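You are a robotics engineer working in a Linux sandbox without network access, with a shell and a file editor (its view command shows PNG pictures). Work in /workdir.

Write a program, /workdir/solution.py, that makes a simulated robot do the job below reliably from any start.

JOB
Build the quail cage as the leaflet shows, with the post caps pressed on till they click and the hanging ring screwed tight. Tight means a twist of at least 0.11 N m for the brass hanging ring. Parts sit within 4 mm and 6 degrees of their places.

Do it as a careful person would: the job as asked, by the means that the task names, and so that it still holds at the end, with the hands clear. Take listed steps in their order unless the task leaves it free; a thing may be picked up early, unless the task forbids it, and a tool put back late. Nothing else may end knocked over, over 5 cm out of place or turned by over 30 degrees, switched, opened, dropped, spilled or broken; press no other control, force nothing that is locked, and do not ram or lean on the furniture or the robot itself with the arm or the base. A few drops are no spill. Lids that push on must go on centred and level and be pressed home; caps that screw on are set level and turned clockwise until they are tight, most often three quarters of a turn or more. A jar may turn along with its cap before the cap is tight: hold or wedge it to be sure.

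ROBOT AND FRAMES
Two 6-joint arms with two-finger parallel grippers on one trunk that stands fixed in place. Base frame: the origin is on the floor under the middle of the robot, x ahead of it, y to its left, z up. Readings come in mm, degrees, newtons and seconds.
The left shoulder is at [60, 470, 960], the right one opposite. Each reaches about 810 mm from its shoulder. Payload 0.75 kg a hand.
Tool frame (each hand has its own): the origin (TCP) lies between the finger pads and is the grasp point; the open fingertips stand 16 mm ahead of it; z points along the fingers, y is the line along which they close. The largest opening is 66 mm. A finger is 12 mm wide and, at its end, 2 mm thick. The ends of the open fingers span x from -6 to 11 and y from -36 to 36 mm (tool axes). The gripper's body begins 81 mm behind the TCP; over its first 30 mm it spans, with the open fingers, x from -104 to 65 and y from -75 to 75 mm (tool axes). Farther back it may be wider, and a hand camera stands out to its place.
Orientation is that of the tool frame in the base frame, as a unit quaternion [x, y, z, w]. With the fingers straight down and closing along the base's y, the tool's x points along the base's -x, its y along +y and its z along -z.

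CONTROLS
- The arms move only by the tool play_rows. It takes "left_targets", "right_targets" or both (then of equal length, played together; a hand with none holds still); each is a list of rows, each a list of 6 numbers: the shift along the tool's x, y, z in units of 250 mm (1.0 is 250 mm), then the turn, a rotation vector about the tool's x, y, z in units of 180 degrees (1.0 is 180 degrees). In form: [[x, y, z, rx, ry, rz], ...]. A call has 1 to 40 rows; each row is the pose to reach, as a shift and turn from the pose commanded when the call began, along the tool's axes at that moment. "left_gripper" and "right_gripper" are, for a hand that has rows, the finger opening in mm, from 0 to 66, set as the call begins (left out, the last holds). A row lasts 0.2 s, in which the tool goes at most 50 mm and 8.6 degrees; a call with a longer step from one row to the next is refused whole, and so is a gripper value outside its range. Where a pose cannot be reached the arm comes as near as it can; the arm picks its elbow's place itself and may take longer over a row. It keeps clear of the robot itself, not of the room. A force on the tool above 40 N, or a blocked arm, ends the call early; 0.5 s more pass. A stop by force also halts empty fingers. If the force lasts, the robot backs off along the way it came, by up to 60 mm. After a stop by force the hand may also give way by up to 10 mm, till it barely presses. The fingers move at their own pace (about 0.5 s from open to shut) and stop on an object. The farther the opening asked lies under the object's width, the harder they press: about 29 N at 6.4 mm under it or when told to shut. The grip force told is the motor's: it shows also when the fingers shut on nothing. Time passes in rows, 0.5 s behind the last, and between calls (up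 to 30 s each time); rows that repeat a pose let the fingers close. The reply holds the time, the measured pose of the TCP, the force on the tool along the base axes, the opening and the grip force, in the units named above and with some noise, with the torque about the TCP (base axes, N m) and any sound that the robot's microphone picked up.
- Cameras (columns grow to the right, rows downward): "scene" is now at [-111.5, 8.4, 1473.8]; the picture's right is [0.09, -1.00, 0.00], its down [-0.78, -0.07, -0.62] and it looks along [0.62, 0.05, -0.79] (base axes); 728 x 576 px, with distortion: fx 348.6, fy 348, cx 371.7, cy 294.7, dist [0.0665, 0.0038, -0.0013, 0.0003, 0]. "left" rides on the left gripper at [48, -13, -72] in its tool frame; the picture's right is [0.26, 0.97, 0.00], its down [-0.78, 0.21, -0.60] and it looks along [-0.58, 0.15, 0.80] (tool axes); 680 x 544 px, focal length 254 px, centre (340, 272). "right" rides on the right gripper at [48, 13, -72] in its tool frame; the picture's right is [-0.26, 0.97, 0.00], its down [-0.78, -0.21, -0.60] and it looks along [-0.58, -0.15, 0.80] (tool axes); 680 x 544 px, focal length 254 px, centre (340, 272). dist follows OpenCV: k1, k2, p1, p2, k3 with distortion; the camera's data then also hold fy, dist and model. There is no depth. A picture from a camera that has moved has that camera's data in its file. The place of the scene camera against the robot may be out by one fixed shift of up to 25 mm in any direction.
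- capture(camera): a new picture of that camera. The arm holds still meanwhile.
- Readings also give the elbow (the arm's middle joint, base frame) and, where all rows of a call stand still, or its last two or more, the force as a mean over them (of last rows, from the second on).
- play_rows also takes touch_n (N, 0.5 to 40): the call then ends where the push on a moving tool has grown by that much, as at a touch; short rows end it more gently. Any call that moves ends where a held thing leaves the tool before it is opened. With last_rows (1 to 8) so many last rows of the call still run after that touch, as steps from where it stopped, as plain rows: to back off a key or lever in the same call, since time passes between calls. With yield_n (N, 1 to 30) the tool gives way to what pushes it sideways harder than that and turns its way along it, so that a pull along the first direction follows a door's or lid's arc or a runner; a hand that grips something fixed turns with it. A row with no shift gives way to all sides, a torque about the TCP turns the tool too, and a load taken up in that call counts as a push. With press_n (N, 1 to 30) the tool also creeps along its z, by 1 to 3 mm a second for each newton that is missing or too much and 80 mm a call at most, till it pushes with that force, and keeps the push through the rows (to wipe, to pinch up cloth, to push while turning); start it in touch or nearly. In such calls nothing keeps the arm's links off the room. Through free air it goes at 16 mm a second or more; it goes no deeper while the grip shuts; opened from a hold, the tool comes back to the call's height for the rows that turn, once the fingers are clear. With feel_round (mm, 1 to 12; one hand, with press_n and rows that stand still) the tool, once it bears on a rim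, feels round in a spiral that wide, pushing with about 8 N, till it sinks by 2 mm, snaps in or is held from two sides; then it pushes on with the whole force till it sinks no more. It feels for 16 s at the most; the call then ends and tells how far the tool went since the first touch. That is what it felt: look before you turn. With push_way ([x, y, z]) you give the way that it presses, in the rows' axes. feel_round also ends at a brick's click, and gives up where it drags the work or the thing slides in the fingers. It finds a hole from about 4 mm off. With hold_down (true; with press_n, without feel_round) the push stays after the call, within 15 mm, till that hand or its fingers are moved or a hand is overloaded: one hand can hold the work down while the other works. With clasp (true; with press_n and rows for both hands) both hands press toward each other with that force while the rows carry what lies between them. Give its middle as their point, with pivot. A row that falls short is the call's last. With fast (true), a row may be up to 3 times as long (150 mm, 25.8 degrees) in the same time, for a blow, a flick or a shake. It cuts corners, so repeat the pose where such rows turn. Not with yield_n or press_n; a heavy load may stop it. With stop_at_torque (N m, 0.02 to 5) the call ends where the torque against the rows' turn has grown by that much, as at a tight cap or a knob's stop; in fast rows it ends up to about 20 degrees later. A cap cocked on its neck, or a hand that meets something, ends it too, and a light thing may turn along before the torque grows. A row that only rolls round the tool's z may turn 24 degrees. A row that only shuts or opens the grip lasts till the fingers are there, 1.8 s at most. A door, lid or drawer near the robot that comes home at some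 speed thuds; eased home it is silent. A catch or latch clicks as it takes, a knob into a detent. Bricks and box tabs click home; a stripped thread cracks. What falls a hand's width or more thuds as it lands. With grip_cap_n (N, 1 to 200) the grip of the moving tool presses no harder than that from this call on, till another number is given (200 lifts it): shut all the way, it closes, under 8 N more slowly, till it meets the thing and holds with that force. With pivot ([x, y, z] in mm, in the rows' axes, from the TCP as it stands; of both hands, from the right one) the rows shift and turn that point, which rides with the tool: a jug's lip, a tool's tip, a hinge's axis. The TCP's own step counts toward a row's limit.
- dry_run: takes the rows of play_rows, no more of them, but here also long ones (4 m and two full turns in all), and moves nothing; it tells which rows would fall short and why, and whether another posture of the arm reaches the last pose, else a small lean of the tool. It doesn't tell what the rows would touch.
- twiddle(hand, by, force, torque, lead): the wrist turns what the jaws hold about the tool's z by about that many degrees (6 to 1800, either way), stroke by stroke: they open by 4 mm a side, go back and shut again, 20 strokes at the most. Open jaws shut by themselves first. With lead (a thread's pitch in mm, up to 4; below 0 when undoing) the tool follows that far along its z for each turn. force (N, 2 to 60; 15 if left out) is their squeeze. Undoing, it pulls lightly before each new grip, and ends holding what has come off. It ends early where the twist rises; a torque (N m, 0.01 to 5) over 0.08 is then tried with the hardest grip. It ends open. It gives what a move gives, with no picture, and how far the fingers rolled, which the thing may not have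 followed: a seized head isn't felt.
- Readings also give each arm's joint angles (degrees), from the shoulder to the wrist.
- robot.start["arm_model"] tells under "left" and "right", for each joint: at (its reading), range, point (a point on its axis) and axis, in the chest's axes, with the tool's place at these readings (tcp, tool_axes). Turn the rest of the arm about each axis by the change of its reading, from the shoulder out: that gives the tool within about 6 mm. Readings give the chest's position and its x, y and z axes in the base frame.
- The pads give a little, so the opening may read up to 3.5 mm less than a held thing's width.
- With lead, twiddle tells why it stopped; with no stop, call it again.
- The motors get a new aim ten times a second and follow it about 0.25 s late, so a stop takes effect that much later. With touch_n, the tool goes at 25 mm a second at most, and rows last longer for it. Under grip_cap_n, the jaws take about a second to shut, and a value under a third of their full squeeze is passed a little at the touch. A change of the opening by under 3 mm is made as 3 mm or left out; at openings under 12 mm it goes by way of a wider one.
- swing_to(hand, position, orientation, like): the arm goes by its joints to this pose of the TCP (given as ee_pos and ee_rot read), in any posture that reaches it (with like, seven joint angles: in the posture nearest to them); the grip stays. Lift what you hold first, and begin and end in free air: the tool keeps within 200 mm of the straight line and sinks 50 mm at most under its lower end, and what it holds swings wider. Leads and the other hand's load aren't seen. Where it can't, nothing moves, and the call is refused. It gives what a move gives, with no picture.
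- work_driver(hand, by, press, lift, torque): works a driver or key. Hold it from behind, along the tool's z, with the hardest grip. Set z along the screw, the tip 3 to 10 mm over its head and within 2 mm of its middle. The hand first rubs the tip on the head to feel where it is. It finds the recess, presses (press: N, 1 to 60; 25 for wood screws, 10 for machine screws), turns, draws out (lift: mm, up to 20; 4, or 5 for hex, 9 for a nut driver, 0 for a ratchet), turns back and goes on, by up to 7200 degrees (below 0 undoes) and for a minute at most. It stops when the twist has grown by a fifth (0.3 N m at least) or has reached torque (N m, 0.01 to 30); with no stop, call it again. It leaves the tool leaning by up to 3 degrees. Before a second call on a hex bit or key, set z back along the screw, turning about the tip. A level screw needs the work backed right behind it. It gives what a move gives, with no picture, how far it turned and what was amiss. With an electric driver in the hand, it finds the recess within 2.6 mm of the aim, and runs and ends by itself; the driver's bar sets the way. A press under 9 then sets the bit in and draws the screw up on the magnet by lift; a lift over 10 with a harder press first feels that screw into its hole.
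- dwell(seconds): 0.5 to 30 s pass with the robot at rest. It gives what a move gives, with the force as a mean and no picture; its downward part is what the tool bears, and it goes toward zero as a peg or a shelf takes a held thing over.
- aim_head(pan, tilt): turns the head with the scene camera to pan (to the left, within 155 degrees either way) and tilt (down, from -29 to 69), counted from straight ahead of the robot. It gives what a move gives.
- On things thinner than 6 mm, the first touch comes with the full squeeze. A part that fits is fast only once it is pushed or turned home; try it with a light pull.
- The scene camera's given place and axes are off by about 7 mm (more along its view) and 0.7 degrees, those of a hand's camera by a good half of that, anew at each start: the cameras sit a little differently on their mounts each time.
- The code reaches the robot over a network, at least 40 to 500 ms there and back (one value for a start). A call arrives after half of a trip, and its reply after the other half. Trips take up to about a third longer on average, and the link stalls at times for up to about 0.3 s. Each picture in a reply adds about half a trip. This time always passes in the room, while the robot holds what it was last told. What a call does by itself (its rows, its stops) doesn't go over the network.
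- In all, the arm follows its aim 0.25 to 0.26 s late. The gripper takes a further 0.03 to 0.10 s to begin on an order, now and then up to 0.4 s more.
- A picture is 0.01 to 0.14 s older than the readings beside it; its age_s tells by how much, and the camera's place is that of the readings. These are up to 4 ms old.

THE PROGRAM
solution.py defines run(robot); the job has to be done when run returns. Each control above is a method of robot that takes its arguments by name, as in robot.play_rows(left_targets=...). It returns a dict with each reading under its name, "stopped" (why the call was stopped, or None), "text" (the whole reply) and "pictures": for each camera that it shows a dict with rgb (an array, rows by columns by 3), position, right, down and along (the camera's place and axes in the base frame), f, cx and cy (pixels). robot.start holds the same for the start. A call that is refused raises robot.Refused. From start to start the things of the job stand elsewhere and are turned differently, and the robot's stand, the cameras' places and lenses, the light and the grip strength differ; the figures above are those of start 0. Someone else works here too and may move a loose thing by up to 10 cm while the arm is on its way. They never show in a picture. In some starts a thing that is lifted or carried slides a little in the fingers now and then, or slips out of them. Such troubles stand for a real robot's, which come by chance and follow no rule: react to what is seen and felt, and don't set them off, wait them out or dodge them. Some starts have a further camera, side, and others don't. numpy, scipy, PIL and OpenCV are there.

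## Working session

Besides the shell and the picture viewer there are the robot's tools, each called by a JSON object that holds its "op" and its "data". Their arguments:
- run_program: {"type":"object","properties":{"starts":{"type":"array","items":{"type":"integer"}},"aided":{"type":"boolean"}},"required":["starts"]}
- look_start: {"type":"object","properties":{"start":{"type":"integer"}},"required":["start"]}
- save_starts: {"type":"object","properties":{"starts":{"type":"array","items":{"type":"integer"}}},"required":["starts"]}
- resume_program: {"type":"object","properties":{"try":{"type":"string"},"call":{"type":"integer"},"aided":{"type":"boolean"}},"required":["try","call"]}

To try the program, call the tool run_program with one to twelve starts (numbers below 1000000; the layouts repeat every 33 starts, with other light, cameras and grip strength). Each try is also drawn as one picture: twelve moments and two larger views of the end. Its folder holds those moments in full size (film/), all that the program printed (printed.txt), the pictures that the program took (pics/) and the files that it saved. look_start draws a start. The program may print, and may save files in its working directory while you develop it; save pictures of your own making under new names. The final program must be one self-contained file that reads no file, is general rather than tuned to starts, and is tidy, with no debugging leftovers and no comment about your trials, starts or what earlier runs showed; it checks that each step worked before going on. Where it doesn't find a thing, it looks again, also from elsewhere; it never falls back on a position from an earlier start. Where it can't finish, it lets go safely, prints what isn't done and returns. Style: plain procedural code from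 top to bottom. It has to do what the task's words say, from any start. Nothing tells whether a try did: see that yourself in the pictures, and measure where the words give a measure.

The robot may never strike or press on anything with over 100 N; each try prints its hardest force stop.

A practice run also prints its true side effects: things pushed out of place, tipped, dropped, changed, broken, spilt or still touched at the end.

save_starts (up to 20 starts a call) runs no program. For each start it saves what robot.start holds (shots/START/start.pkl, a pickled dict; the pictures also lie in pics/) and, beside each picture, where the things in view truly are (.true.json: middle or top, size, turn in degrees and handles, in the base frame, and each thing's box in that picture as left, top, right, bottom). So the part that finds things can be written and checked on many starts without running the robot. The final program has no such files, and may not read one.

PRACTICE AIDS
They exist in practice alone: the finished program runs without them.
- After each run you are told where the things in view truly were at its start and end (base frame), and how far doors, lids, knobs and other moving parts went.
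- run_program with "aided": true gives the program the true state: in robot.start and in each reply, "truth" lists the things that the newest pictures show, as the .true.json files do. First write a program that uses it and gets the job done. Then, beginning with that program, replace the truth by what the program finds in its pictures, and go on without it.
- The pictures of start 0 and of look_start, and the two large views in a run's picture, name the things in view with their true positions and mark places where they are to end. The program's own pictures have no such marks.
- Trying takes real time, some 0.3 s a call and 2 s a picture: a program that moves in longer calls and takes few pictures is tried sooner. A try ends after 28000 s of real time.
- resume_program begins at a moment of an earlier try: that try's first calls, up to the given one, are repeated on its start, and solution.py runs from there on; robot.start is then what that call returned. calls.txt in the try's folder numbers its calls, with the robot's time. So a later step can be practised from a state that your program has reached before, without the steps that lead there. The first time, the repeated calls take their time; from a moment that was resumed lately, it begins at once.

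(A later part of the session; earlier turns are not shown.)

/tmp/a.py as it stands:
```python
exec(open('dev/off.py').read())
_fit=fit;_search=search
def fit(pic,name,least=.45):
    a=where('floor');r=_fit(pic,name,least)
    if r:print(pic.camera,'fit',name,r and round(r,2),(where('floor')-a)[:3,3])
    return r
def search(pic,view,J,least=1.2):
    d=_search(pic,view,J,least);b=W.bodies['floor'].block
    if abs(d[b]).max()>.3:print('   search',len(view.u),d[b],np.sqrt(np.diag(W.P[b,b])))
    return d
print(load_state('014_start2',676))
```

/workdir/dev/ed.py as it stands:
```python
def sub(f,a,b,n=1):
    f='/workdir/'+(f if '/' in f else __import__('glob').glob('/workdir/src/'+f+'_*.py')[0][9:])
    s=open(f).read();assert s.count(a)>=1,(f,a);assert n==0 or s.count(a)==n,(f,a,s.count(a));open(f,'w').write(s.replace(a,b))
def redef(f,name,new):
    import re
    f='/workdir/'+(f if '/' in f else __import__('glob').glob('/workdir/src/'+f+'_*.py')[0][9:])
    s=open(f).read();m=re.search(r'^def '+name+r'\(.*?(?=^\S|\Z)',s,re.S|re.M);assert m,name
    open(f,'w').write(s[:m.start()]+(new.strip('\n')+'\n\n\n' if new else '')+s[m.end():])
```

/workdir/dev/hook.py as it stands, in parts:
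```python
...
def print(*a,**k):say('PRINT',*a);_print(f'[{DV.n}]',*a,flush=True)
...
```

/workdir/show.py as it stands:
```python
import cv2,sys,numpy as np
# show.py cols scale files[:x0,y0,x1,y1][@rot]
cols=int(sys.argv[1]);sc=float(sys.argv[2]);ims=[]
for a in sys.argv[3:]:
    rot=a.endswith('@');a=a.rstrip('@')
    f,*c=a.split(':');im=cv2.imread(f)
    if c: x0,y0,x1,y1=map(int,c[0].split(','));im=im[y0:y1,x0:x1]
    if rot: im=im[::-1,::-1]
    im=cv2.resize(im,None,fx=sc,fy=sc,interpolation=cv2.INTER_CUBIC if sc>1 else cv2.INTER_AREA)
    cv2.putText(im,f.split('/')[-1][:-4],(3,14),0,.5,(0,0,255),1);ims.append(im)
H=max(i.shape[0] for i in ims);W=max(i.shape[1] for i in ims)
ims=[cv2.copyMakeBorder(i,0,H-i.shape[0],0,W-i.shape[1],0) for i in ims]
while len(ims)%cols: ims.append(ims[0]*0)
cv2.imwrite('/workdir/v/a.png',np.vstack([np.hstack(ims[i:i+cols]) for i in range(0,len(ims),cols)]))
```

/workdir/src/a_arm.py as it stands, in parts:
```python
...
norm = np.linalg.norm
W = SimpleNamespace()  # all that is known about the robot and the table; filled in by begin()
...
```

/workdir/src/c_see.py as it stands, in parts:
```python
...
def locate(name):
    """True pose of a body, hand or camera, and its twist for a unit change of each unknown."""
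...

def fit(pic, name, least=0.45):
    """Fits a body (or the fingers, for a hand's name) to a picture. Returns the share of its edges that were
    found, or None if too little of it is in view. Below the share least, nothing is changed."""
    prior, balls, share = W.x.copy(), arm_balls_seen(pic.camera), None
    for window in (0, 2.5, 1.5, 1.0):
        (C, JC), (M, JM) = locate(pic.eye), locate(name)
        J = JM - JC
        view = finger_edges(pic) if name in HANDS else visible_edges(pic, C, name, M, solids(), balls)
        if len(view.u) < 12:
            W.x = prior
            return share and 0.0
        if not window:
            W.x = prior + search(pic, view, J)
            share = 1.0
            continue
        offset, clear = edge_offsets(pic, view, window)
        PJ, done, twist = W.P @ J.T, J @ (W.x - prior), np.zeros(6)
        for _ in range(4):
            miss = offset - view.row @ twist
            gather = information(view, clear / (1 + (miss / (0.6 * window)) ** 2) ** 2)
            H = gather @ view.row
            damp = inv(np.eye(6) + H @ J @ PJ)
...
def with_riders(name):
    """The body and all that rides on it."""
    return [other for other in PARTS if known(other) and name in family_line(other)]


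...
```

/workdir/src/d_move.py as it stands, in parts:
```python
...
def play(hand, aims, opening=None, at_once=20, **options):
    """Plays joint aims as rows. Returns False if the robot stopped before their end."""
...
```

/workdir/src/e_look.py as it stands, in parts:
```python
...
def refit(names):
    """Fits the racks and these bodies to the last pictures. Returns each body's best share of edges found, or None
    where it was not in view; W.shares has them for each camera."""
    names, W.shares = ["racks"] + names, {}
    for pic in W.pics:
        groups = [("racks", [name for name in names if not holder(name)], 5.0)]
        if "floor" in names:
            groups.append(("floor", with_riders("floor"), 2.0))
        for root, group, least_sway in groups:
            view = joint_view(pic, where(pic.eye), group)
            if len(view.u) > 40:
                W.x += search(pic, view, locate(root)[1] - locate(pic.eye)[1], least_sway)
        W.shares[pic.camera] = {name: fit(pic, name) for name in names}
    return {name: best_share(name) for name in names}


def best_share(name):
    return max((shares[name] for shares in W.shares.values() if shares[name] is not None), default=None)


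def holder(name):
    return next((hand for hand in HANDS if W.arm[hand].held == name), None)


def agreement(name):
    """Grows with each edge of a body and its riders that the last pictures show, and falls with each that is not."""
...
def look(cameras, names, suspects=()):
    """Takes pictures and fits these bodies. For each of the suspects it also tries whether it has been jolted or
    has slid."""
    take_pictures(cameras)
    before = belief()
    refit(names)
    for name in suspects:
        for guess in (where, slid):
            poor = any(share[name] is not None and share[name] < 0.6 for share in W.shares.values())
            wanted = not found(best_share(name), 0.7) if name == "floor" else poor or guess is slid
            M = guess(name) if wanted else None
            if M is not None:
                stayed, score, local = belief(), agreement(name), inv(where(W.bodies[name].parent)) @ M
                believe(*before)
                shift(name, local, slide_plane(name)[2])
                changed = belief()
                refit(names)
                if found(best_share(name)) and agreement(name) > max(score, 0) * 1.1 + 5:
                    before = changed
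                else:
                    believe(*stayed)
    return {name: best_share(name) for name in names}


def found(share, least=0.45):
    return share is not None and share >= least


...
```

```bash
cd /workdir; cat > /tmp/e.py <<'E'
exec(open('dev/ed.py').read())
sub('c','''def fit(pic, name, least=0.45):
    """Fits a body (or the fingers, for a hand's name) to a picture. Returns the share of its edges that were
    found, or None if too little of it is in view. Below the share least, nothing is changed."""''','''def fit(pic, name, least=0.45, aligned=False):
    """Fits a body (or the fingers, for a hand's name) to a picture. Returns the share of its edges that were
    found, or None if too little of it is in view. Below the share least, nothing is changed. If the cage has been
    aligned as a whole, a part of it is searched for only within its own play."""''')
sub('c','''            W.x = prior + search(pic, view, J)
''','''            if aligned:
                J = (JM - locate(W.bodies[name].parent)[1]) * (name != "floor")
            W.x = prior + search(pic, view, J)
''')
sub('e','''        W.shares[pic.camera] = {name: fit(pic, name) for name in names}
''','''        cage = with_riders("floor") if "floor" in names else []
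        W.shares[pic.camera] = {name: fit(pic, name, aligned=name in cage) for name in names}
''')
sub('e','''            groups.append(("floor", with_riders("floor"), 2.0))
''','''            groups.append(("floor", with_riders("floor"), 1.2))
''')
sub('e','''            if len(view.u) > 40:
''','''            if len(view.u) > 20:
''')
sub('e','''def best_share(name):
    return max((shares[name] for shares in W.shares.values() if shares[name] is not None), default=None)
''','''def best_share(name):
    return max((shares[name] for shares in W.shares.values() if shares.get(name) is not None), default=None)


def group_share(name):
    """The middling share of a body and its riders."""
    shares = [share for share in map(best_share, with_riders(name)) if share is not None]
    return np.median(shares) if shares else None
''')
sub('e','''wanted = not found(best_share(name), 0.7) if name == "floor"''','''wanted = not found(group_share(name), 0.62) if name == "floor"''')
sub('e','''                if found(best_share(name)) and agreement''','''                if found(group_share(name)) and agreement''')
E
python3 /tmp/e.py; python3 /tmp/a.py 2>&1 | tail -22 | cut -c1-200;  python3 dev/lg.py 014_start2 786 830 m | cut -c1-150| head -70
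```

```text
   search 675 [0.54 0.29 0.   0.   0.   0.15] [2.94 2.94 0.09 0.02 0.03 1.44]
Traceback (most recent call last):
  File "/tmp/a.py", line 11, in <module>
    print(load_state('014_start2',676))
          ~~~~~~~~~~^^^^^^^^^^^^^^^^^^
  File "<string>", line 53, in load_state
  File "/workdir/src/e_look.py", line 105, in look
    refit(names)
    ~~~~~^^^^^^^
  File "/workdir/src/e_look.py", line 35, in refit
    W.shares[pic.camera] = {name: fit(pic, name, aligned=name in cage) for name in names}
                                  ~~~^^^^^^^^^^^^^^^^^^^^^^^^^^^^^^^^^
TypeError: fit() got an unexpected keyword argument 'aligned'
786 lr f=64 p0=45 p1=33 p2=67 roof=66 f:[-1.3 -1.6 0.1 0. 0.1 -1.9] dish:[-2.4 -1.6 0.1 0. 0.1 -1.9] blue:[0. -0.3 0.1 0. 0.1 -1.9] yellow:[0. -2.7 0.
786 misfit roof [2.7 2.6]
786 misfit roof [2.7 2.6]
786 misfit roof [2.7 2.6]
786 CK place_cap
786 plan cap 0 ('left', 1.52, 'tilt', 48, 'w', 20.5, array([0., 0., 12.]), 'drop', 0)
786 plan cap 1 None
786 plan cap 2 None
786 plan cap 3 None
786 misfit cap 0 [387.7 198.4]
786 misfit cap 0 [387.7 198.4]
786 misfit cap 0 [387.7 198.4]
786 plan cap 0 ('left', 1.52, 'tilt', 48, 'w', 20.5, array([0., 0., 12.]), 'drop', 0)
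788 l [540.9 462.2 785.7] err [10.7 -10.1 -9.8 -2.3 -2.5 -1.] F [8.6, -3.1, -7.1] 
790 r [447.2 77.5 1021.4] err [-0.2 0.8 -1.4 -0.2 -0.2 0.] F [-15.4, -14.7, -4.3] 
791 l cap0=72
792 l [554.2 468.6 767.6] err [14.4 -17.3 -4.2 -2.1 -2.7 -1.6] F [-14.8, -2.5, 15.0] 
793 try slid cap 0 [7.4 3.4 0. 0. 0. -2.7]
793 l cap0=82 cap 0:[8.3 3.6 -0.1 0. -0. -1.]
794 l [565.5 474.4 762.8] err [13.9 -5.1 3.8 -1.8 -3.4 0.] F [-5.8, -0.6, 2.4] 
795 l [565.5 474.4 762.8] err [12.7 -9.8 2.6 -2. -3.1 -0.3] F [5.5, 0.6, -2.7] 
796 PRINT Trying again: the left arm is held up
797 fingers 52.2 52.3 0.8
798 l [570.4 466.5 771.6] err [9.1 -6.9 -7.6 -1.7 -2. 0.1] F [9.3, -0.8, -9.2] c
798 plan cap 0 ('left', 1.58, 'tilt', 48, 'w', 20.5, array([0., 0., 12.]), 'drop', 0)
798 plan cap 1 None
798 plan cap 2 None
798 plan cap 3 None
798 misfit cap 0 [394.8 198.5]
798 misfit cap 0 [394.8 198.5]
798 misfit cap 0 [394.8 198.5]
798 plan cap 0 ('left', 1.58, 'tilt', 48, 'w', 20.5, array([0., 0., 12.]), 'drop', 0)
799 l [549.4 466.4 785.5] err [7.7 -6.8 -10.3 -1.7 -1.7 -0.5] F [8.8, -2.1, -9.1] 
800 try slid cap 0 [30.3 9.9 0. -0. 0. 3.]
800 l cap0=53 cap 0:[31.2 9.8 -0. 0. -0. 1.3]
801 l [593.7 481.8 767.4] err [8.5 -8.2 -13.9 -2. -1.6 -0.2] F [-8.1, 1.6, 5.5] 
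802 l cap0=63 cap 0:[1.5 -0.3 -0.1 0. -0.1 -2.]
803 l [598. 484.2 762.5] err [4.3 1. -7.1 -0.4 -1.2 1.3] F [5.7, 0.2, -6.4] 
804 l [598. 484.2 762.5] err [7. -6.4 -7.1 -2.2 -1.7 -0.] F [8.1, -1.5, -8.5] 
805 l [606.9 488.5 750.] err [12.8 -12.7 -2.4 -2. -2.2 -0.4] F [-15.6, -2.0, 17.0] 
806 l [606.9 488.5 750.] err [9.7 -8.3 -1.6 -1.8 -2.2 -0.5] F [9.9, -2.2, -6.3] 
807 l [606.9 488.5 750.] err [8.9 -4.5 -1.4 -1.9 -2.4 0.6] F [8.4, -2.1, -6.7] 
808 l [606.9 488.5 750.] err [8.1 -3.7 -1.6 -1.7 -2.1 0.4] F [7.4, 0.9, -6.8] 
809 fingers 0 19.5 33.1
810 l [613.8 485. 783.] err [2.8 -2.9 -9.9 -1.6 -1.2 0.4] F [11.9, -1.9, -9.0] c
811 l cap0=100 cap 0:[1.2 3.6 -0.2 1.1 -1.9 0.1]
813 l [415.3 140.5 964.7] err [-3. -2.2 2.1 -3.8 -0.9 -1.7] F [-8.0, 5.0, -0.3] 
815 try slid cap 0 [0.2 4.4 -0.2 6.3 0.1 0.1]
815 rl f=82 p0=48 p2=23 roof=75 cap0=59 cap 0:[0.8 5.3 0. 9.2 -0.5 -0.]
816 l [416.4 140.9 950.4] err [-5.2 -1.1 -0.5 -3.1 -0.6 -1.5] F [1.3, -2.2, 4.0] 
818 rl f=82 p0=54 p2=31 roof=51 cap0=73 cap 0:[-1.9 0.5 0.4 1.2 0.6 0.2]
819 l [415.6 141.5 948.3] err [-4.4 -3.8 4.6 -3.4 -1.1 -1.9] F [-8.7, 4.1, 1.4] 
820 l [415.6 141.5 948.3] err [-2.7 -3.2 9.3 -3.4 -2. -1.7] F [6.6, -1.2, -6.3] 
821 l [415.6 141.5 948.3] err [-2.5 -4. 4. -2.8 -1.5 -1.7] F [-9.5, 5.0, 1.4] 
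822 l [415.6 141.5 948.3] err [-1.2 -4.2 9.3 -3. -2. -1.3] F [4.4, -2.1, -5.3] 
822 lowered to 26.5
823 l [415.6 141.5 955.3] err [-2.4 -4.3 5.8 -2.9 -1.6 -1.4] F [-0.1, 0.8, -8.3] c
824 l [415.6 141.5 950.3] err [-0.9 -5.4 6.8 -3. -1.9 -1.5] F [-3.2, 1.3, 2.4] 
826 try slid cap 0 [-0.1 -2.7 1.1 -11. 0.3 -0.3]
826 rl f=84 p0=45 p2=24 roof=48 cap0=65 cap 0:[-1.4 0.8 0.3 1.6 -0. 0.1]
827 l [415.5 142.5 948.] err [-3.2 0.3 -0.9 -2.2 -0.9 -0.8] F [1.0, -0.3, 4.2] 
828 l [415.5 142.5 948.] err [-1.1 -2.4 5.3 -2.8 -1.6 -1.2] F [0.6, 0.5, -7.2] 
829 l [415.5 142.5 948.] err [-1.2 -3.7 8.5 -3.1 -2. -1.2] F [2.2, 0.4, -7.1] 
830 l [415.5 142.5 948.] err [-1. -5. 6.8 -2.8 -2.2 -1.1] F [-8.7, 4.0, 1.1] 
830 lowered to 24.0
```

```bash
cd /workdir; sed -i 's/def fit(pic,name,least=.45):/def fit(pic,name,least=.45,**k):/;s/_fit(pic,name,least)/_fit(pic,name,least,**k)/' /tmp/a.py; python3 /tmp/a.py 2>&1 | tail -1 | sed 's/np.float64//g' | cut -c1-300; grep -a "CK\|PRINT" runs/014_start4/log.txt | sed 's/ wall [0-9]* cpu.*//' | tr '\n' ';' | cut -c1-1500; echo; python3 dev/lg.py 014_start4 400 640 | uniq | cut -c1-170| head -90
```

```text
{'floor': (0.5942028985507246), 'dish': 0.44, 'blue': (0.4153846153846154), 'yellow': (0.23809523809523808), 'post 0': (0.37254901960784315), 'post 1': (0.5421686746987951), 'post 2': None, 'post 3': (0.4852941176470588), 'gate': (0.8163265306122449)}
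[20 49s] CK clear_away dish None;[20 49s] CK clear_away blue None;[38 81s] CK clear_away yellow None;[38 81s] CK clear_away cap 0 None;[38 81s] CK clear_away cap 2 None;[58 121s] CK clear_away ring left;[78 155s] CK clear_away cap 1 left;[99 200s] CK clear_away cap 3 right;[99 200s] CK draw_floor ;[116 231s] CK place dish;[148 286s] CK place blue;[190 352s] CK place yellow;[216 393s] CK place_post ;[248 450s] CK place_post ;[280 505s] CK place_post ;[316 561s] CK place_post ;[348 610s] CK place_wall left;[391 684s] CK place_wall back;[431 751s] CK place_wall right;[470 812s] CK place gate;[506 877s] CK place door;[545 945s] CK place roof;[651 1108s] CK place_cap ;[753 1291s] PRINT Trying again: the cap 2 does not go into its place;[806 1369s] PRINT Trying again: the left arm was stopped: stopped in row 4 (left hand): the held thing left the tool; the commanded pose is now the measured one;[838 1420s] PRINT Trying again: the left arm was stopped: stopped in row 4 (left hand): the held thing left the tool; the commanded pose is now the measured one;[854 1446s] PRINT END Trouble('the left arm was stopped: stopped in row 4 (left hand): the held thing left the tool; the commanded pose is now the measured one');[854 1446s] CK end;

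404 fingers 0 2.6 29.4
406 try slid wall 2 [-0.1 -3.2 -1.6 -2.5 -0.1 0.2]
406 l w2=95
410 rl f=76 dish=83 blue=92 yellow=92 p0=80 p1=62 p2=90 w2=92 f:[1.7 0.1 -0. -0. 0. -0.1] dish:[1.8 0.1 0. 0. -0. -0.1] blue:[1.7 0. 0. -0. -0. -0.1] yellow:[1.7 0.2 -0. 
413 rl f=67 dish=90 blue=87 yellow=92 p0=87 p1=68 p2=88 w2=85
427 lowered to 0.7
431 rl f=74 dish=92 blue=81 yellow=82 p0=68 p1=83 p2=96 w2=84
431 misfit wall 2 [1.5 0.1]
431 CK place_wall right
431 misfit wall 1 [431.5 23.8]
434 try slid wall 1 [0.2 -0.4 -2.7 0.2 -0.8 0.7]
434 l f=51 p0=94 w1=90
436 l f=55 w1=87
441 fingers 0 3.4 30.1
443 try slid wall 1 [-0.7 -2.6 -1.8 -0.3 0.3 0.2]
443 l f=37 p0=85 w1=96 w 1:[-1.8 -0.2 0.7 0.8 0.3 0.3]
446 rl f=59 dish=88 blue=75 yellow=79 p0=73 p1=76 p2=94 p3=58 w1=91
449 rl f=48 dish=86 blue=61 yellow=92 p0=79 p1=75 p2=97 p3=62 w1=98 w 1:[-1.6 0.4 -0.2 0.2 -0. 0.1]
466 lowered to 0.7
470 try slid floor [0.2 0.3 -0. -0. -0. 0.9]
470 try slid wall 1 [-3.6 0.9 -6.6 0. -1.5 0.5]
470 rl f=65 dish=34 blue=14 yellow=32 p0=0 p1=26 p2=74 p3=80 w1=94 f:[7.3 0.8 -0. -0. -0. -0.2] dish:[7.4 0.8 -0. -0. -0. -0.2] blue:[7.1 0.7 -0. -0. -0. -0.2] yellow:[7.
470 misfit wall 1 [4.3 4.4]
470 CK place gate
470 misfit gate [430.8 23.6]
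474 l gate=76
476 l gate=86
482 fingers 0 4.8 30.4
484 l gate=63 gate:[-4.2 -0.1 -1. -1.3 0.8 0.9]
488 rl f=60 dish=93 blue=61 yellow=85 p0=78 p2=87 p3=68 gate=67 f:[-4.3 -1.2 0. -0. -0. 0.2] dish:[-4.4 -1.2 0. 0. -0. 0.2] blue:[-4.2 -1.1 -0. -0. 0. 0.2] yellow:[-4.2 -
491 rl f=62 dish=92 blue=65 yellow=87 p0=67 p2=84 p3=75 gate=73
502 lowered to 32.4
506 try slid gate [-0.7 0.9 1.4 -0.3 0.6 -0.1]
506 rl f=59 dish=77 blue=56 yellow=95 p2=88 p3=74 gate=86
506 misfit gate [0.9 1.]
506 CK place door
506 misfit door [450.8 69.6]
509 try slid floor [2.4 -3.9 0. -0. 0. 1.6]
509 try slid door [-0.7 -1.3 -4.4 0.1 -0.5 -0.2]
509 l f=59 p0=52 door=53 f:[3.6 -5.6 0. 0.1 0.1 4.3] dish:[1.1 -5.6 0. 0.1 0.1 4.2] blue:[6.5 -2.8 -0.1 0.1 0.1 4.3] yellow:[6.7 -8.2 0. 0.1 0.1 4.3] p 0:[-2.7 0.5 -0.1 0
511 try slid floor [-2.1 -3.6 -0. -0.1 0.1 -1.5]
511 try slid door [-0.2 -4.3 -10. 1.7 -0. -0.]
511 l f=24 p0=53 door=63 door:[-0.1 -5.6 -9.9 2.2 -0.3 0.3]
515 fingers 0 2.4 30.5
517 try slid door [1.2 1.3 -1.1 -0.6 0. -0.6]
517 l door=77 door:[0.8 -0.5 2.6 -2.6 0.2 -0.7]
521 try slid floor [-3.1 5.2 0. 0. -0.1 -4.2]
521 try slid door [6.8 0.8 13.1 0. -0.8 0.3]
521 rl f=40 dish=73 blue=44 yellow=25 p0=61 p2=50 p3=41 door=82 blue:[-2.1 -0.4 -0.2 0.2 0.1 -1.3] yellow:[-2.2 1.2 -0.1 0.2 0.1 -1.3] p 0:[0.7 -1.4 0.2 0.4 0.1 -1.8] p 1
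524 try slid door [7.1 0.5 0.6 0.4 -5.6 -0.2]
524 rl f=38 dish=95 blue=76 yellow=95 p0=37 p1=47 p2=82 p3=74 door=79 f:[-1.9 1.9 -0.2 -0.2 0.4 -2.3] dish:[-0.6 1.8 -0.3 -0.2 0.4 -2.3] blue:[-3.6 0.3 -0.3 -0.2 0.4 -2.3
541 lowered to 0.4
545 try slid door [0.6 -1.1 18.9 -1.8 -0.1 0.6]
545 rl f=38 dish=81 blue=38 yellow=53 p0=59 p2=65 p3=75 door=49 f:[-2.1 0.6 -0.2 -0.4 -0.1 -1.1] blue:[-2.8 -0.1 0.2 -0.4 -0.1 -1.1] yellow:[-2.8 1.2 0.1 -0.4 -0.1 -1.1] 
545 misfit door [1.8 0.7]
545 CK place roof
545 misfit roof [742.2 170.2]
549 r roof=82
551 r roof=77
556 fingers 0 25.2 30.5
558 r roof=58 roof:[-0.2 2.4 -0.9 -0.8 -0.2 -1.5]
562 lr f=78 blue=37 p0=68 p1=56 p3=56 roof=58 f:[0.3 2.7 -0. 0. -0.1 0.7] dish:[-0.1 2.7 -0. 0. -0.1 0.7] blue:[0.8 3.1 -0. 0. -0.1 0.7] yellow:[0.8 2.2 -0.1 0. -0.1 0.7]
565 lr f=73 blue=14 p0=67 p1=56 p3=59 roof=58
571 lowered to 26.1
575 lr f=82 blue=44 p0=67 p1=61 p3=56 roof=52
585 lowered to 12.3
590 try slid roof [-1. -4. -3.3 -5.7 1.3 -0.2]
590 lr f=59 p0=69 p1=46 p2=77 roof=73 f:[-5.2 0.6 -0. 0. 0.1 -0.7] dish:[-4.9 0.6 -0. 0. 0.1 -0.7] blue:[-5.8 0.2 -0.1 0. 0.1 -0.7] yellow:[-5.8 1.1 -0. 0. 0.1 -0.7] p 0:
599 lowered to 15.6
603 lr f=61 p0=65 p1=64 p2=73 roof=80 roof:[-2.1 -7.6 3.6 -5.1 1. 0.3]
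609 lowered to 25.6
614 lr f=82 p0=57 p1=47 p3=53 roof=75 f:[3.1 -2.6 0. 0. -0. 0.1] dish:[3. -2.6 0. 0. -0. 0.1] blue:[3.2 -2.5 0. 0. -0. 0.1] yellow:[3.2 -2.6 -0. 0. -0. 0.1] p 0:[2.9 -2.3
621 lowered to 23.2
625 lr f=81 p0=73 p1=85 p3=72 roof=68 p 0:[0.1 0.4 -0.2 -1. -3.8 0.9]
634 lowered to 7.4
638 try slid roof [0.1 2.8 7.1 -4.4 -0. 0.1]
638 lr f=86 p0=94 p1=65 p3=68 roof=65 p 1:[-0.3 -0.2 -0.2 -2.2 -1.1 -0.] roof:[-1.2 2.1 7.5 -4.6 0.1 -0.2]
638 misfit roof [1.9 14.3]
```

```bash
cd /workdir; python3 /tmp/a.py 2>&1 | head -24| cut -c1-120; python3 show.py 3 0.42 runs/014_start4/o_0511.jpg runs/014_start4/o_0517.jpg runs/014_start4/o_0523.jpg runs/014_start4/o_0524.jpg runs/014_start4/o_0544.jpg runs/014_start4/o_0545.jpg
```

```text
   search 675 [0.54 0.29 0.   0.   0.   0.15] [2.94 2.94 0.09 0.02 0.03 1.44]
right fit racks 0.65 [0.03 0.09 0.  ]
right fit floor 0.48 [5.88 1.33 0.  ]
right fit dish 0.44 [0. 0. 0.]
right fit blue 0.13 [0. 0. 0.]
right fit yellow 0.14 [0. 0. 0.]
right fit post 0 0.26 [0. 0. 0.]
right fit post 1 0.15 [0. 0. 0.]
right fit post 3 0.5 [-0.32 -0.34 -0.  ]
right fit gate 0.47 [ 0.07  0.09 -0.  ]
   search 454 [-0.51 -0.2   0.   -0.    0.    0.07] [0.83 0.79 0.09 0.02 0.03 0.2 ]
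left fit racks 0.37 [0. 0. 0.]
left fit floor 0.3 [0. 0. 0.]
left fit dish 0.96 [0.08 0.08 0.  ]
left fit blue 0.68 [-0.06 -0.05  0.  ]
left fit yellow 0.44 [0. 0. 0.]
left fit post 1 0.26 [0. 0. 0.]
left fit gate 0.69 [ 0.13  0.13 -0.  ]
   search 682 [-5.58 -1.46 -0.01 -0.05  0.02  1.56] [3.56 3.55 0.22 0.2  0.2  3.33]
right fit racks 0.66 [0.04 0.08 0.  ]
right fit floor 0.47 [5.84 1.98 0.01]
right fit dish 0.44 [0. 0. 0.]
right fit blue 0.12 [0. 0. 0.]
right fit yellow 0.14 [0. 0. 0.]
```

View /workdir/v/a.png

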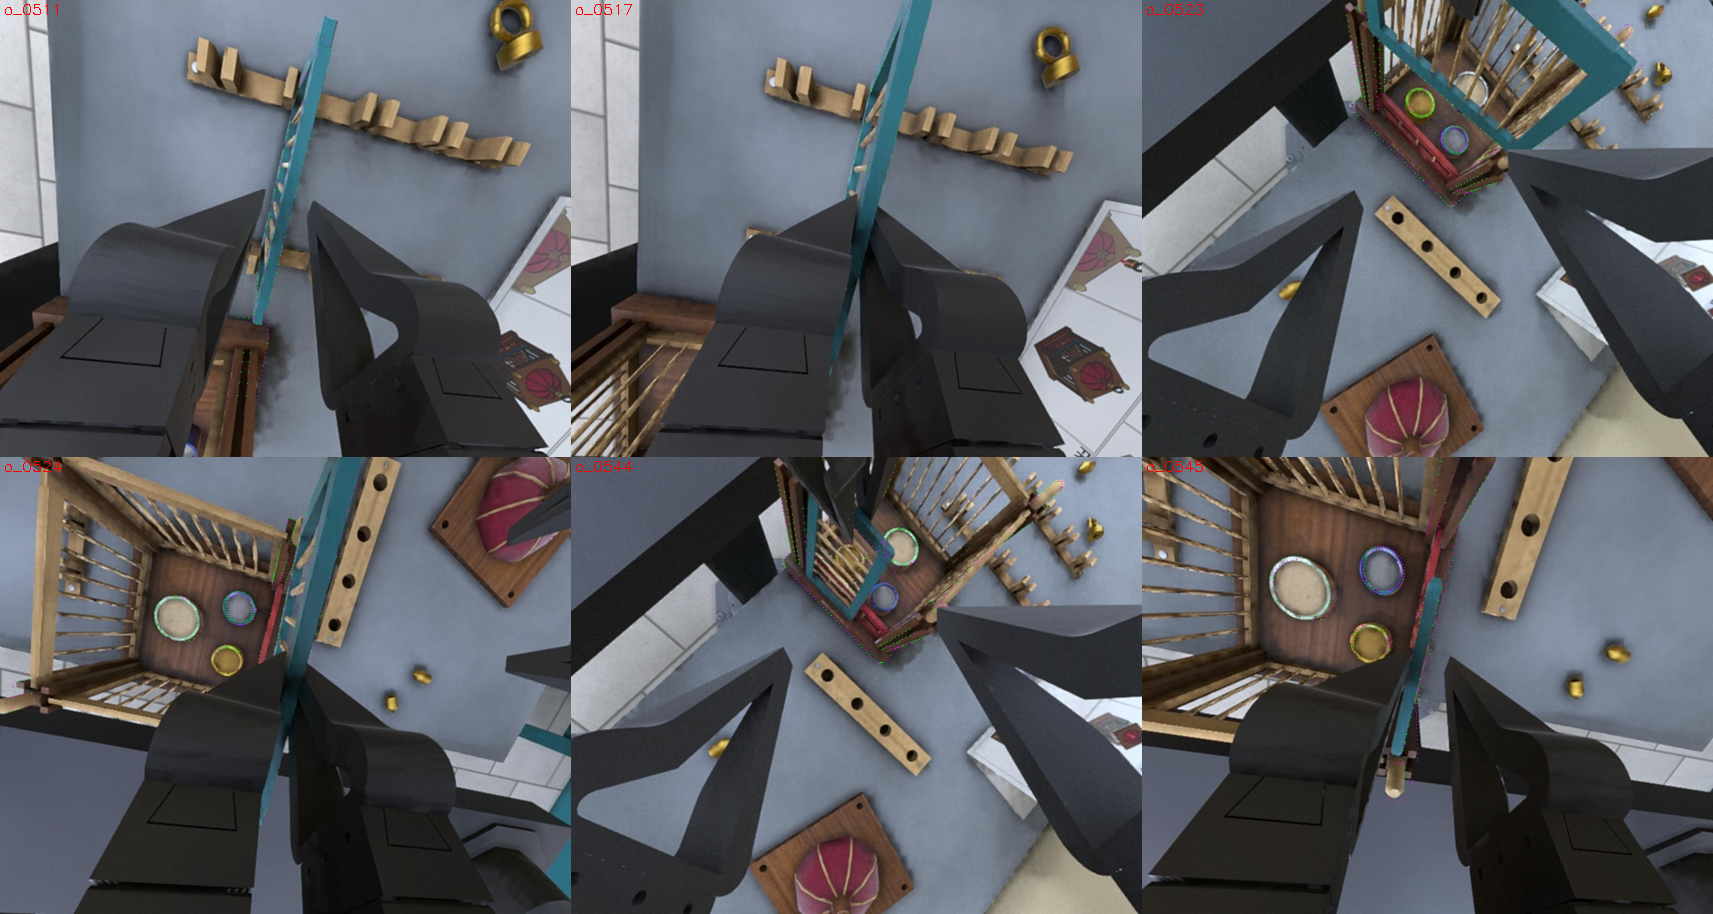

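```bash
cd /workdir; python3 dev/lg.py 014_start12 20 60 m | uniq | cut -c1-170| head -40; echo; python3 dev/lg.py 014_start18 400 500 | uniq | cut -c1-150| head -60
```

```text
20 r f=29 roof=65 p3=85 cap3=39
20 left [0.47 -0.29 -0.3 -1.4 1.86 -5.28] [-1.84 -1.76 -0.89 0.3 0.26 0.] [-6.71 -0.7 5.01 -0.07 -0.42 0.44]
20 right [0.28 0.1 -0.06 -1.96 3.43 -0.13] [4.89 3.08 -2.15 0.1 -0.19 0.] [-1.09 -0.17 2.84 0.05 -0.15 0.04]
20 racks [-6.5 38.96] floor [532.56 32.33] 151 site [331.5 90.] 180
20 CK clear_away dish None
20 CK clear_away blue None
20 plan blue ('left', 0.36, 'tilt', 0, 'w', 42.0, array([0., 0., 24.]), 'drop', 0)
21 l [292.9 54.9 811.] err [-1.6 0.5 0.2 0. 0. -0.3] F [-5.7, 10.7, 3.3] 
22 try slid blue [-1. -0.3 0. -0. -0. -3.9]
22 l f=85 blue=75 | F[-5.7 -0.6] blue[-2.4 -0.3 0.3]t0/0.0
23 l [292.2 54.5 788.] err [-1.4 1. -2.3 0.3 0.4 -0.3] F [-1.4, 1.0, 4.3] 
24 l f=85 blue=75 | F[-5.5 -0.3] blue[-3. -0.6 0.4]t0/0.0
25 l [291.8 54.5 782.1] err [1. -1.5 1.5 0. -0.1 -0.1] F [-5.8, 9.8, 3.4] 
26 l [291.8 54.5 782.1] err [1.2 -1.6 1.3 -0.3 -0.3 0.1] F [6.5, -12.1, -5.3] 
27 l [291.8 54.5 766.1] err [0.3 0.9 0.2 0.1 -0.1 0.2] F [-0.1, 1.2, 3.6] 
28 l [291.8 54.5 766.1] err [0.7 0.4 0.5 0.1 -0.1 0.2] F [-6.8, 11.3, 2.9] 
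29 fingers 0 40.6 33.3
30 l [292.1 53.6 801.5] err [-0.2 0.7 -1.5 -0.2 0.1 0.2] F [0.2, 1.0, -8.2] c
31 l f=72 blue=86 | F[-5.5 -0.5] blue[-2.7 -0.5 0.6]t0/1.3
32 STOPPED play_rows stopped in row 18 (left hand): the held thing left the tool; the commanded pose is now the measured one
32 SOUND ['heard: thud']
32 PRINT Trying again: the left arm was stopped: stopped in row 18 (left hand): the held thing left the tool; the commanded pose is now the measured one
33 fingers 14.0 13.9 0.0
34 anchor left [-0.01 0.09 0.04 0.04 -0.04 0.]
36 l [460.1 378.1 938.8] err [-0.5 -0.2 -1.2 0.1 0.2 -0.1] F [0.4, -0.1, 3.0] 
37 l f=61 gate=64 door=43 w0=75 w1=60 w2=52 yellow=65
37 discover left blue[447. 305. 733.] scans blu79
37 CK clear_away yellow None
37 plan yellow ('left', 0.4, 'tilt', 0, 'w', 42.0, array([0., 0., 24.]), 'drop', 0)
38 l [314.4 135. 810.6] err [-0. -0.2 0.7 -0.2 0.1 0.1] F [0.9, -0.4, 4.5] 
39 try slid yellow [-0.3 1.5 -0. -0. -0. -4.7]
39 l f=85 yellow=76 | F[-6.3 -0.3] yellow[-1. -0.2 0. ]t0/0.0
40 l [314.1 136.2 787.6] err [1. -0.6 0.9 -0.2 -0.3 0.1] F [2.1, -3.0, 3.7] 
41 l f=77 yellow=73 | F[-6.3 0.1] yellow[-1.1 -0.2 0. ]t0/0.1
42 l [313.9 136.6 781.6] err [0. 0.6 -0.8 0.2 0.1 -0.2] F [-3.8, 3.9, 3.4] 
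43 l [313.9 136.6 765.6] err [0.8 0.3 0.7 0. -0.1 0.2] F [2.5, -2.2, 4.2] 
44 fingers 0 40.3 33.3
45 l [314.4 136.8 800.9] err [0.1 -0.6 -0.5 0.1 0.1 -0.1] F [-1.4, 1.9, -8.8] c
46 l f=82 yellow=75 | F[-6.2 0.2] yellow[-1.7 0.3 -0.3]t0/0.7
48 l [417.3 458.5 801.2] err [0.9 -1.8 -0.3 -0.2 0.1 -0.5] F [-9.6, -0.8, 2.5] 

402 fingers 0 21.1 29.0
404 r p3=60 p 3:[0.3 -0.6 -0. -0.6 -2.1 0.1] | F[5.7 2.4] post 3[-1.5 -0.3 0.2]t1/1.8
408 lr f=80 dish=94 blue=79 yellow=79 p2=98 p3=88 p 3:[0.4 1.7 0.5 0.5 1.5 0.1] | F[5.2 3. ] post 3[ 0.6 -0.7 0.6]t1/1.4
411 lr f=85 dish=86 blue=79 yellow=65 p2=98 p3=88 | F[4.3 3.4] post 3[ 0.8 -1.1 0.2]t0/0.0
424 lowered to 1.0
428 lr f=95 dish=100 blue=79 yellow=90 p1=100 p2=100 p3=88 | F[4.1 3.3] post 3[ 0.5 -1. -1.2]t0/0.2
428 misfit post 3 [0.4 0.4]
428 CK place_wall left
428 misfit wall 2 [391.7 23.6]
431 l w2=86 w 2:[2. 0.2 -0. 0. -0. 0.1]
433 l w2=86
436 fingers 0 3.8 29.8
438 try slid wall 2 [-0. 20. 37.6 8.8 0. 0.]
438 l w2=100 w 2:[-0.8 20.1 38.5 9.8 -0.7 0.8]
442 try slid wall 2 [30.9 -0.5 1.7 -0.3 -17.9 0.3]
442 rl f=81 dish=61 blue=58 yellow=75 p0=72 p1=87 p2=92 p3=56 w2=64 p 0:[0.3 -0.1 0.1 3.2 2.4 0.2] w 2:[30.9 -1.3 6. -1. -17.6 0.3]
445 try slid wall 2 [50.2 -3.8 5. -2.3 -32.1 0.2]
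445 rl f=80 dish=71 blue=62 yellow=69 p0=81 p1=88 p2=97 p3=56 w2=76 w 2:[50.2 -4.1 6.5 -2.1 -33. 0.4]
458 lowered to 47.7
462 try slid wall 2 [-0.7 0. 81.7 0.1 1.5 -0.]
462 rl f=70 dish=48 blue=70 yellow=81 p0=28 p1=93 p2=85 p3=100 w2=37
462 discover left scans
464 l w1=95 cap2=89
464 discover left scans
466 l f=54 roof=67 p2=77 p3=93 gate=37 dish=71 blue=70 yellow=71 cap0=75 cap1=100
466 discover left scans wal25
468 r roof=77 cap3=66
468 discover right scans
470 l f=39 p0=27 gate=48 door=30 w0=77 w1=77 dish=42 ring=68
470 discover left scans wal42
472 r roof=46
472 discover right scans
474 l f=13 p0=25 p1=85 gate=54 door=67 w0=81 dish=15 yellow=95 ring=51 cap2=76
474 discover left scans
476 r roof=100 cap0=76 cap1=93 cap3=89
476 discover right scans
478 r f=32 roof=44 p2=79 p3=44 dish=55 blue=52 cap0=15 cap1=39
478 discover right scans wal26
481 l f=50 gate=59 door=65 w0=77 w1=86 yellow=100 ring=88 cap2=98
481 discover left scans wal76 wal61
483 l f=46 roof=48 p0=50 p1=80 p3=96 gate=66 door=56 w0=51 w1=71 dish=68 blue=48 yellow=75 cap2=50
483 discover left scans wal27
485 l f=64 roof=97 p0=21 p1=84 p2=94 p3=85 gate=49 door=52 w0=70 dish=69 blue=80 yellow=100 ring=79 cap1=92
485 discover left scans wal35
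487 l w1=100
487 discover left scans
487 PRINT Trying again: not found: wall 2
489 r f=9 roof=95 p0=12 p2=65 w0=15 dish=14 blue=10 yellow=10 cap0=45 cap1=66 cap3=72
489 discover right scans wal27 wal31
491 l f=33 p0=56 p2=13 gate=52 door=44 w0=36 w1=41 dish=40 blue=11 yellow=41 ring=31
491 discover left scans wal35
493 l f=19 p0=19 p1=33 gate=71 door=69 w0=77 w1=78 yellow=100 ring=79 cap2=100
493 discover left wall 2[544. 31. 736.] scans wal56 wal32
493 misfit wall 2 [329.1 56.6]
493 PRINT Trying again: no grasp brings the wall 2 to its place
493 misfit wall 2 [329.1 56.6]
493 PRINT Trying again: no grasp brings the wall 2 to its place
493 misfit wall 2 [329.1 56.6]
493 Traceback (most recent call last):
493 PRINT END Trouble('no grasp brings the wall 2 to its place')
```

```bash
cd /workdir; python3 dev/lg.py 014_start18 428 462 m | uniq | cut -c1-110| head -40; python3 show.py 3 0.42 runs/014_start18/o_0433.jpg runs/014_start18/o_0438.jpg runs/014_start18/o_0441.jpg runs/014_start18/o_0444.jpg runs/014_start18/o_0445.jpg runs/014_start18/o_0461.jpg
```

```text
428 lr f=95 dish=100 blue=79 yellow=90 p1=100 p2=100 p3=88 | F[4.1 3.3] post 3[ 0.5 -1. -1.2]t0/0.2
428 misfit post 3 [0.4 0.4]
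428 CK place_wall left
428 plan wall 2 ('left', 0.93, 'tilt', 20, 'w', 6, array([0., 0., 133.]), 'drop', 0)
428 plan wall 2 ('left', 0.94, 'tilt', 20, 'w', 6, array([0., 0., 133.]), 'drop', 0)
428 plan wall 2 ('left', 1.95, 'tilt', 40, 'w', 6, array([16., 0., 133.]), 'drop', 0)
428 misfit wall 2 [391.7 23.6]
428 plan wall 2 ('left', 0.93, 'tilt', 20, 'w', 6, array([0., 0., 133.]), 'drop', 0)
429 l [605. 265.1 913.4] err [1.8 0.6 12.4 -0.4 -1.2 0.1] F [16.4, -3.7, 2.4] 
430 r [302.7 -31.1 1072.5] err [1.4 -0.1 -2. -0.3 -0.2 -0.1] F [6.7, 10.8, 2.7] 
431 l w2=86 w 2:[2. 0.2 -0. 0. -0. 0.1]
432 l [607. 257.3 891.7] err [0.4 1.4 -0.8 -0.1 -0.2 0.2] F [3.3, 0.1, 3.4] 
433 l w2=86
434 l [606.8 255.5 886.1] err [-0.3 0.2 -1.6 0.4 0.3 0.3] F [-19.6, 5.0, -1.6] 
435 l [606.9 250.1 871.] err [-0. -0.9 0.3 0.2 0.1 -0.1] F [2.1, 0.3, 3.3] 
436 fingers 0 3.8 29.8
437 l [606.4 248.5 915.7] err [-0.4 0.3 -1.9 0.1 0.2 0.3] F [-1.0, -0.1, -6.3] c
438 try slid wall 2 [-0. 20. 37.6 8.8 0. 0.]
438 l w2=100 w 2:[-0.8 20.1 38.5 9.8 -0.7 0.8]
440 l [351.7 139.3 1034.3] err [0. -2.1 1.8 -0.3 0.1 0.] F [-0.2, 0.0, 5.5] 
442 try slid wall 2 [30.9 -0.5 1.7 -0.3 -17.9 0.3]
442 rl f=81 dish=61 blue=58 yellow=75 p0=72 p1=87 p2=92 p3=56 w2=64 p 0:[0.3 -0.1 0.1 3.2 2.4 0.2] w 2:[30.9 -
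443 l [353.2 134.7 1000.8] err [-1. -1.2 4.7 -0.5 -0.3 -0.2] F [-9.0, 8.3, -1.6] 
445 try slid wall 2 [50.2 -3.8 5. -2.3 -32.1 0.2]
445 rl f=80 dish=71 blue=62 yellow=69 p0=81 p1=88 p2=97 p3=56 w2=76 w 2:[50.2 -4.1 6.5 -2.1 -33. 0.4]
446 l [355.7 135.2 1001.6] err [-1.6 -0.6 4.1 -0.4 -0. -0.7] F [-11.8, 9.6, -2.9] 
447 l [355.7 135.2 1001.6] err [-0.9 -0.8 2.2 -0.1 -0. -0.2] F [0.7, -2.3, 7.1] 
448 l [355.7 135.2 1001.6] err [-0.4 -0.7 0.2 0. 0.1 -0.1] F [1.0, -1.3, 6.4] 
449 l [355.7 135.2 1001.6] err [0.1 -0. -1.2 0. 0.2 0.3] F [13.2, -12.8, 4.4] 
450 l [355.7 135.2 997.] err [-0.3 0. 1.8 0.1 -0.1 0.] F [13.1, -10.6, 5.5] c
451 l [355.7 135.2 993.5] err [-0.5 -0.1 0.1 0.1 -0. 0.] F [0.0, -0.2, 5.7] c
452 l [355.7 135.2 990.] err [-0.4 -0.2 0.8 0.2 0.1 0.1] F [1.8, -1.4, 4.8] c
453 l [355.7 135.2 986.5] err [-0.5 -0.4 0.1 0.1 0.1 0.1] F [0.8, -1.4, 5.3] c
454 l [355.7 135.2 966.5] err [-0.6 0.7 -2. 0.1 0.3 0.1] F [-0.3, -1.2, 5.0] c
455 l [355.7 135.2 946.5] err [-1. 0.8 -1.8 0.1 0.3 0.2] F [1.0, -1.6, 5.0] c
456 l [355.7 135.2 926.5] err [-1.3 0.4 -2.2 0.2 0.4 -0.1] F [1.3, 0.5, 3.4] c
457 l [355.7 135.2 906.5] err [-0.8 0.5 1.6 0.4 0.2 -0.] F [6.0, -4.8, 13.2] c
458 l [355.7 135.2 886.5] err [1.5 -1.6 18. -1.2 -0.8 0.6] F [5.3, -3.2, 26.8] c
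458 lowered to 47.7
459 fingers 19 18.7 0.0
```

View /workdir/v/a.png

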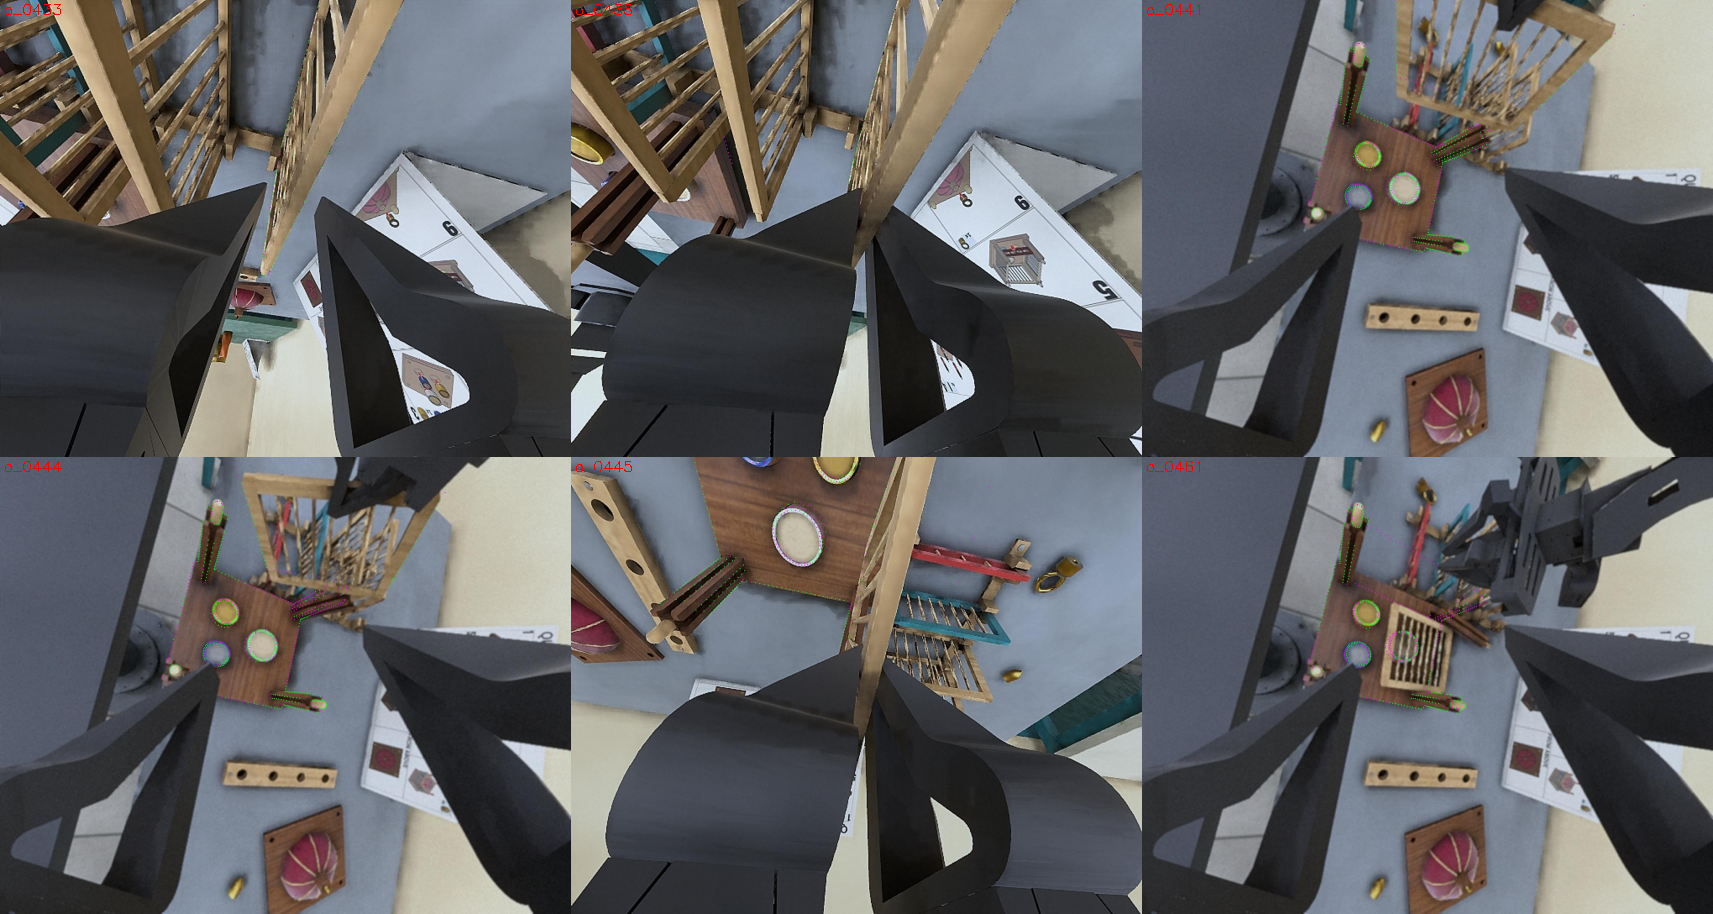

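```bash
cd /workdir; for d in runs/01[0-4]*; do echo "$(basename $d): $(grep -a 'STOPPED\|thud' $d/log.txt 2>/dev/null| sed 's/STOPPED play_rows stopped in row//;s/; the commanded.*//;s/ [0-9]*s\]/]/;s/the held thing left the tool/LEFT/;s/hand//' | cut -c1-50 | head -8 | tr '\n' ' ')"; done | grep -v ': $' | cut -c1-330; for d in runs/014*; do echo "$(basename $d) $(grep -a MOVED $d/log.txt | grep -av floor| head -4 | cut -c1-110 | tr '\n' ';')"; done | cut -c1-400
```

```text
010_start19: [133]  4 (left ): the force on the tool passed its 
011_start19: [696]  5 (left ): the force on the tool passed its [701]  5 (left ): the force on the tool passed its [706]  6 (left ): the force on the tool passed its [711]  5 (left ): the force on the tool passed its 
012_start14: [150]  8 (right ): the force on the tool passed it [153] SOUND ['heard: thud'] [263] SOUND ['heard: thud'] 
012_start22: [95] SOUND ['heard: thud'] [292] SOUND ['heard: thud'] [427]  12 (right ): the torque grew by the amount  
012_start31: [192] SOUND ['heard: thud, thud, thud'] [270]  6 (right ): the arm was blocked (forearm on [285]  4 (right ): the arm was blocked (forearm on [301]  8 (right ): the arm was blocked (forearm on [322] SOUND ['heard: thud'] 
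012_start6: [132] SOUND ['heard: thud'] 
014_start12: [32]  18 (left ): LEFT [32] SOUND ['heard: thud'] 
014_start15: [593]  4 (left ): LEFT [611]  4 (left ): LEFT [684]  4 (left ): LEFT 
014_start21: [649]  4 (left ): LEFT [680]  4 (left ): LEFT [696]  4 (left ): LEFT [713]  4 (left ): LEFT 
014_start25: [604]  4 (left ): LEFT 
014_start4: [806]  4 (left ): LEFT [838]  4 (left ): LEFT [854]  4 (left ): LEFT 
014_start7: [717]  5 (left ): the force on the tool passed its [718]  3 (left ): LEFT [733]  5 (left ): LEFT [750]  4 (left ): LEFT [768]  6 (left ): LEFT 
014_start9: [128]  7 (left ): LEFT [142]  6 (left ): LEFT [733]  5 (left ): the force on the tool passed its [751]  4 (left ): LEFT [803]  4 (left ): LEFT [819]  4 (left ): LEFT [838]  4 (left ): LEFT 
014_start0 
014_start12 
014_start15 
014_start18 [37 82s] MOVED blue grit cup [292.0, 129.0, 749.0] -10.0 [301.0, 72.0, 749.0] -14.0;[38 88s] MOVED blue grit cup [301.0, 72.0, 749.0] -14.0 [303.0, 59.0, 749.0] -14.0;
014_start2 
014_start21 
014_start25 [633 956s] MOVED domed cage roof [342.0, 91.0, 945.0] -180.0 [339.0, 89.0, 952.0] -180.0;[659 998s] MOVED domed cage roof [341.0, 79.0, 952.0] 180.0 [339.0, 88.0, 952.0] -180.0;[674 1017s] MOVED domed cage roof [337.0, 83.0, 952.0] 180.0 [343.0, 92.0, 945.0] -180.0;
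014_start4 
014_start7 
014_start9 
```

```bash
cd /workdir; cat > dev/sl.py <<'E'
import sys,re,glob,numpy as np
for d in sorted(glob.glob('runs/'+sys.argv[1])):
    out=[];held=None
    for l in open(d+'/log.txt'):
        m=re.match(r'\[(\d+) \d+s\] *(.*)',l)
        if not m:continue
        t=m[2]
        if t.startswith('fingers 0'):held=True
        elif t.startswith('fingers'):held=False
        if t.startswith('look'):
            for n,v in re.findall(r'([a-z]+(?: \d)?):\[(.*?)\]',t)[-1:]:
                v=np.array(list(map(float,v.split())))
                if held and n!='floor' and 'floor:' not in t and (np.linalg.norm(v[:3])>4.5 or np.linalg.norm(v[3:])>5):out.append(f"{m[1]}{t.split()[1]} {n} {v[2]:.0f}z {np.linalg.norm(v[:2]):.0f}xy {np.linalg.norm(v[3:]):.0f}d")
    print(d[5:],'; '.join(out)[:520])
E
python3 dev/sl.py '014*'
```

```text
014_start0 336lr post 3 24z 4xy 3d; 339lr post 3 -15z 9xy 5d; 412r post 3 -0z 5xy 3d
014_start12 
014_start15 
014_start18 438l wall 2 38z 20xy 10d; 442rl wall 2 6z 31xy 18d; 445rl wall 2 6z 50xy 33d
014_start2 815rl cap 0 0z 5xy 9d; 993rl cap 0 -0z 4xy 5d
014_start21 94lr dish 4z 10xy 3d; 177l yellow -2z 4xy 6d; 312lr post 3 3z 4xy 1d; 497rl door -9z 1xy 1d; 598l cap 1 2z 1xy 17d
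014_start25 503rl door -0z 5xy 1d; 643rl cap 2 4z 2xy 1d
014_start4 264lr post 1 2z 4xy 0d; 521rl door 3z 6xy 1d; 603lr roof 4z 8xy 5d
014_start7 564rl gate -5z 2xy 3d
014_start9 397rl wall 2 7z 2xy 1d; 513rl gate -6z 1xy 1d; 549rl door 2z 4xy 0d
```

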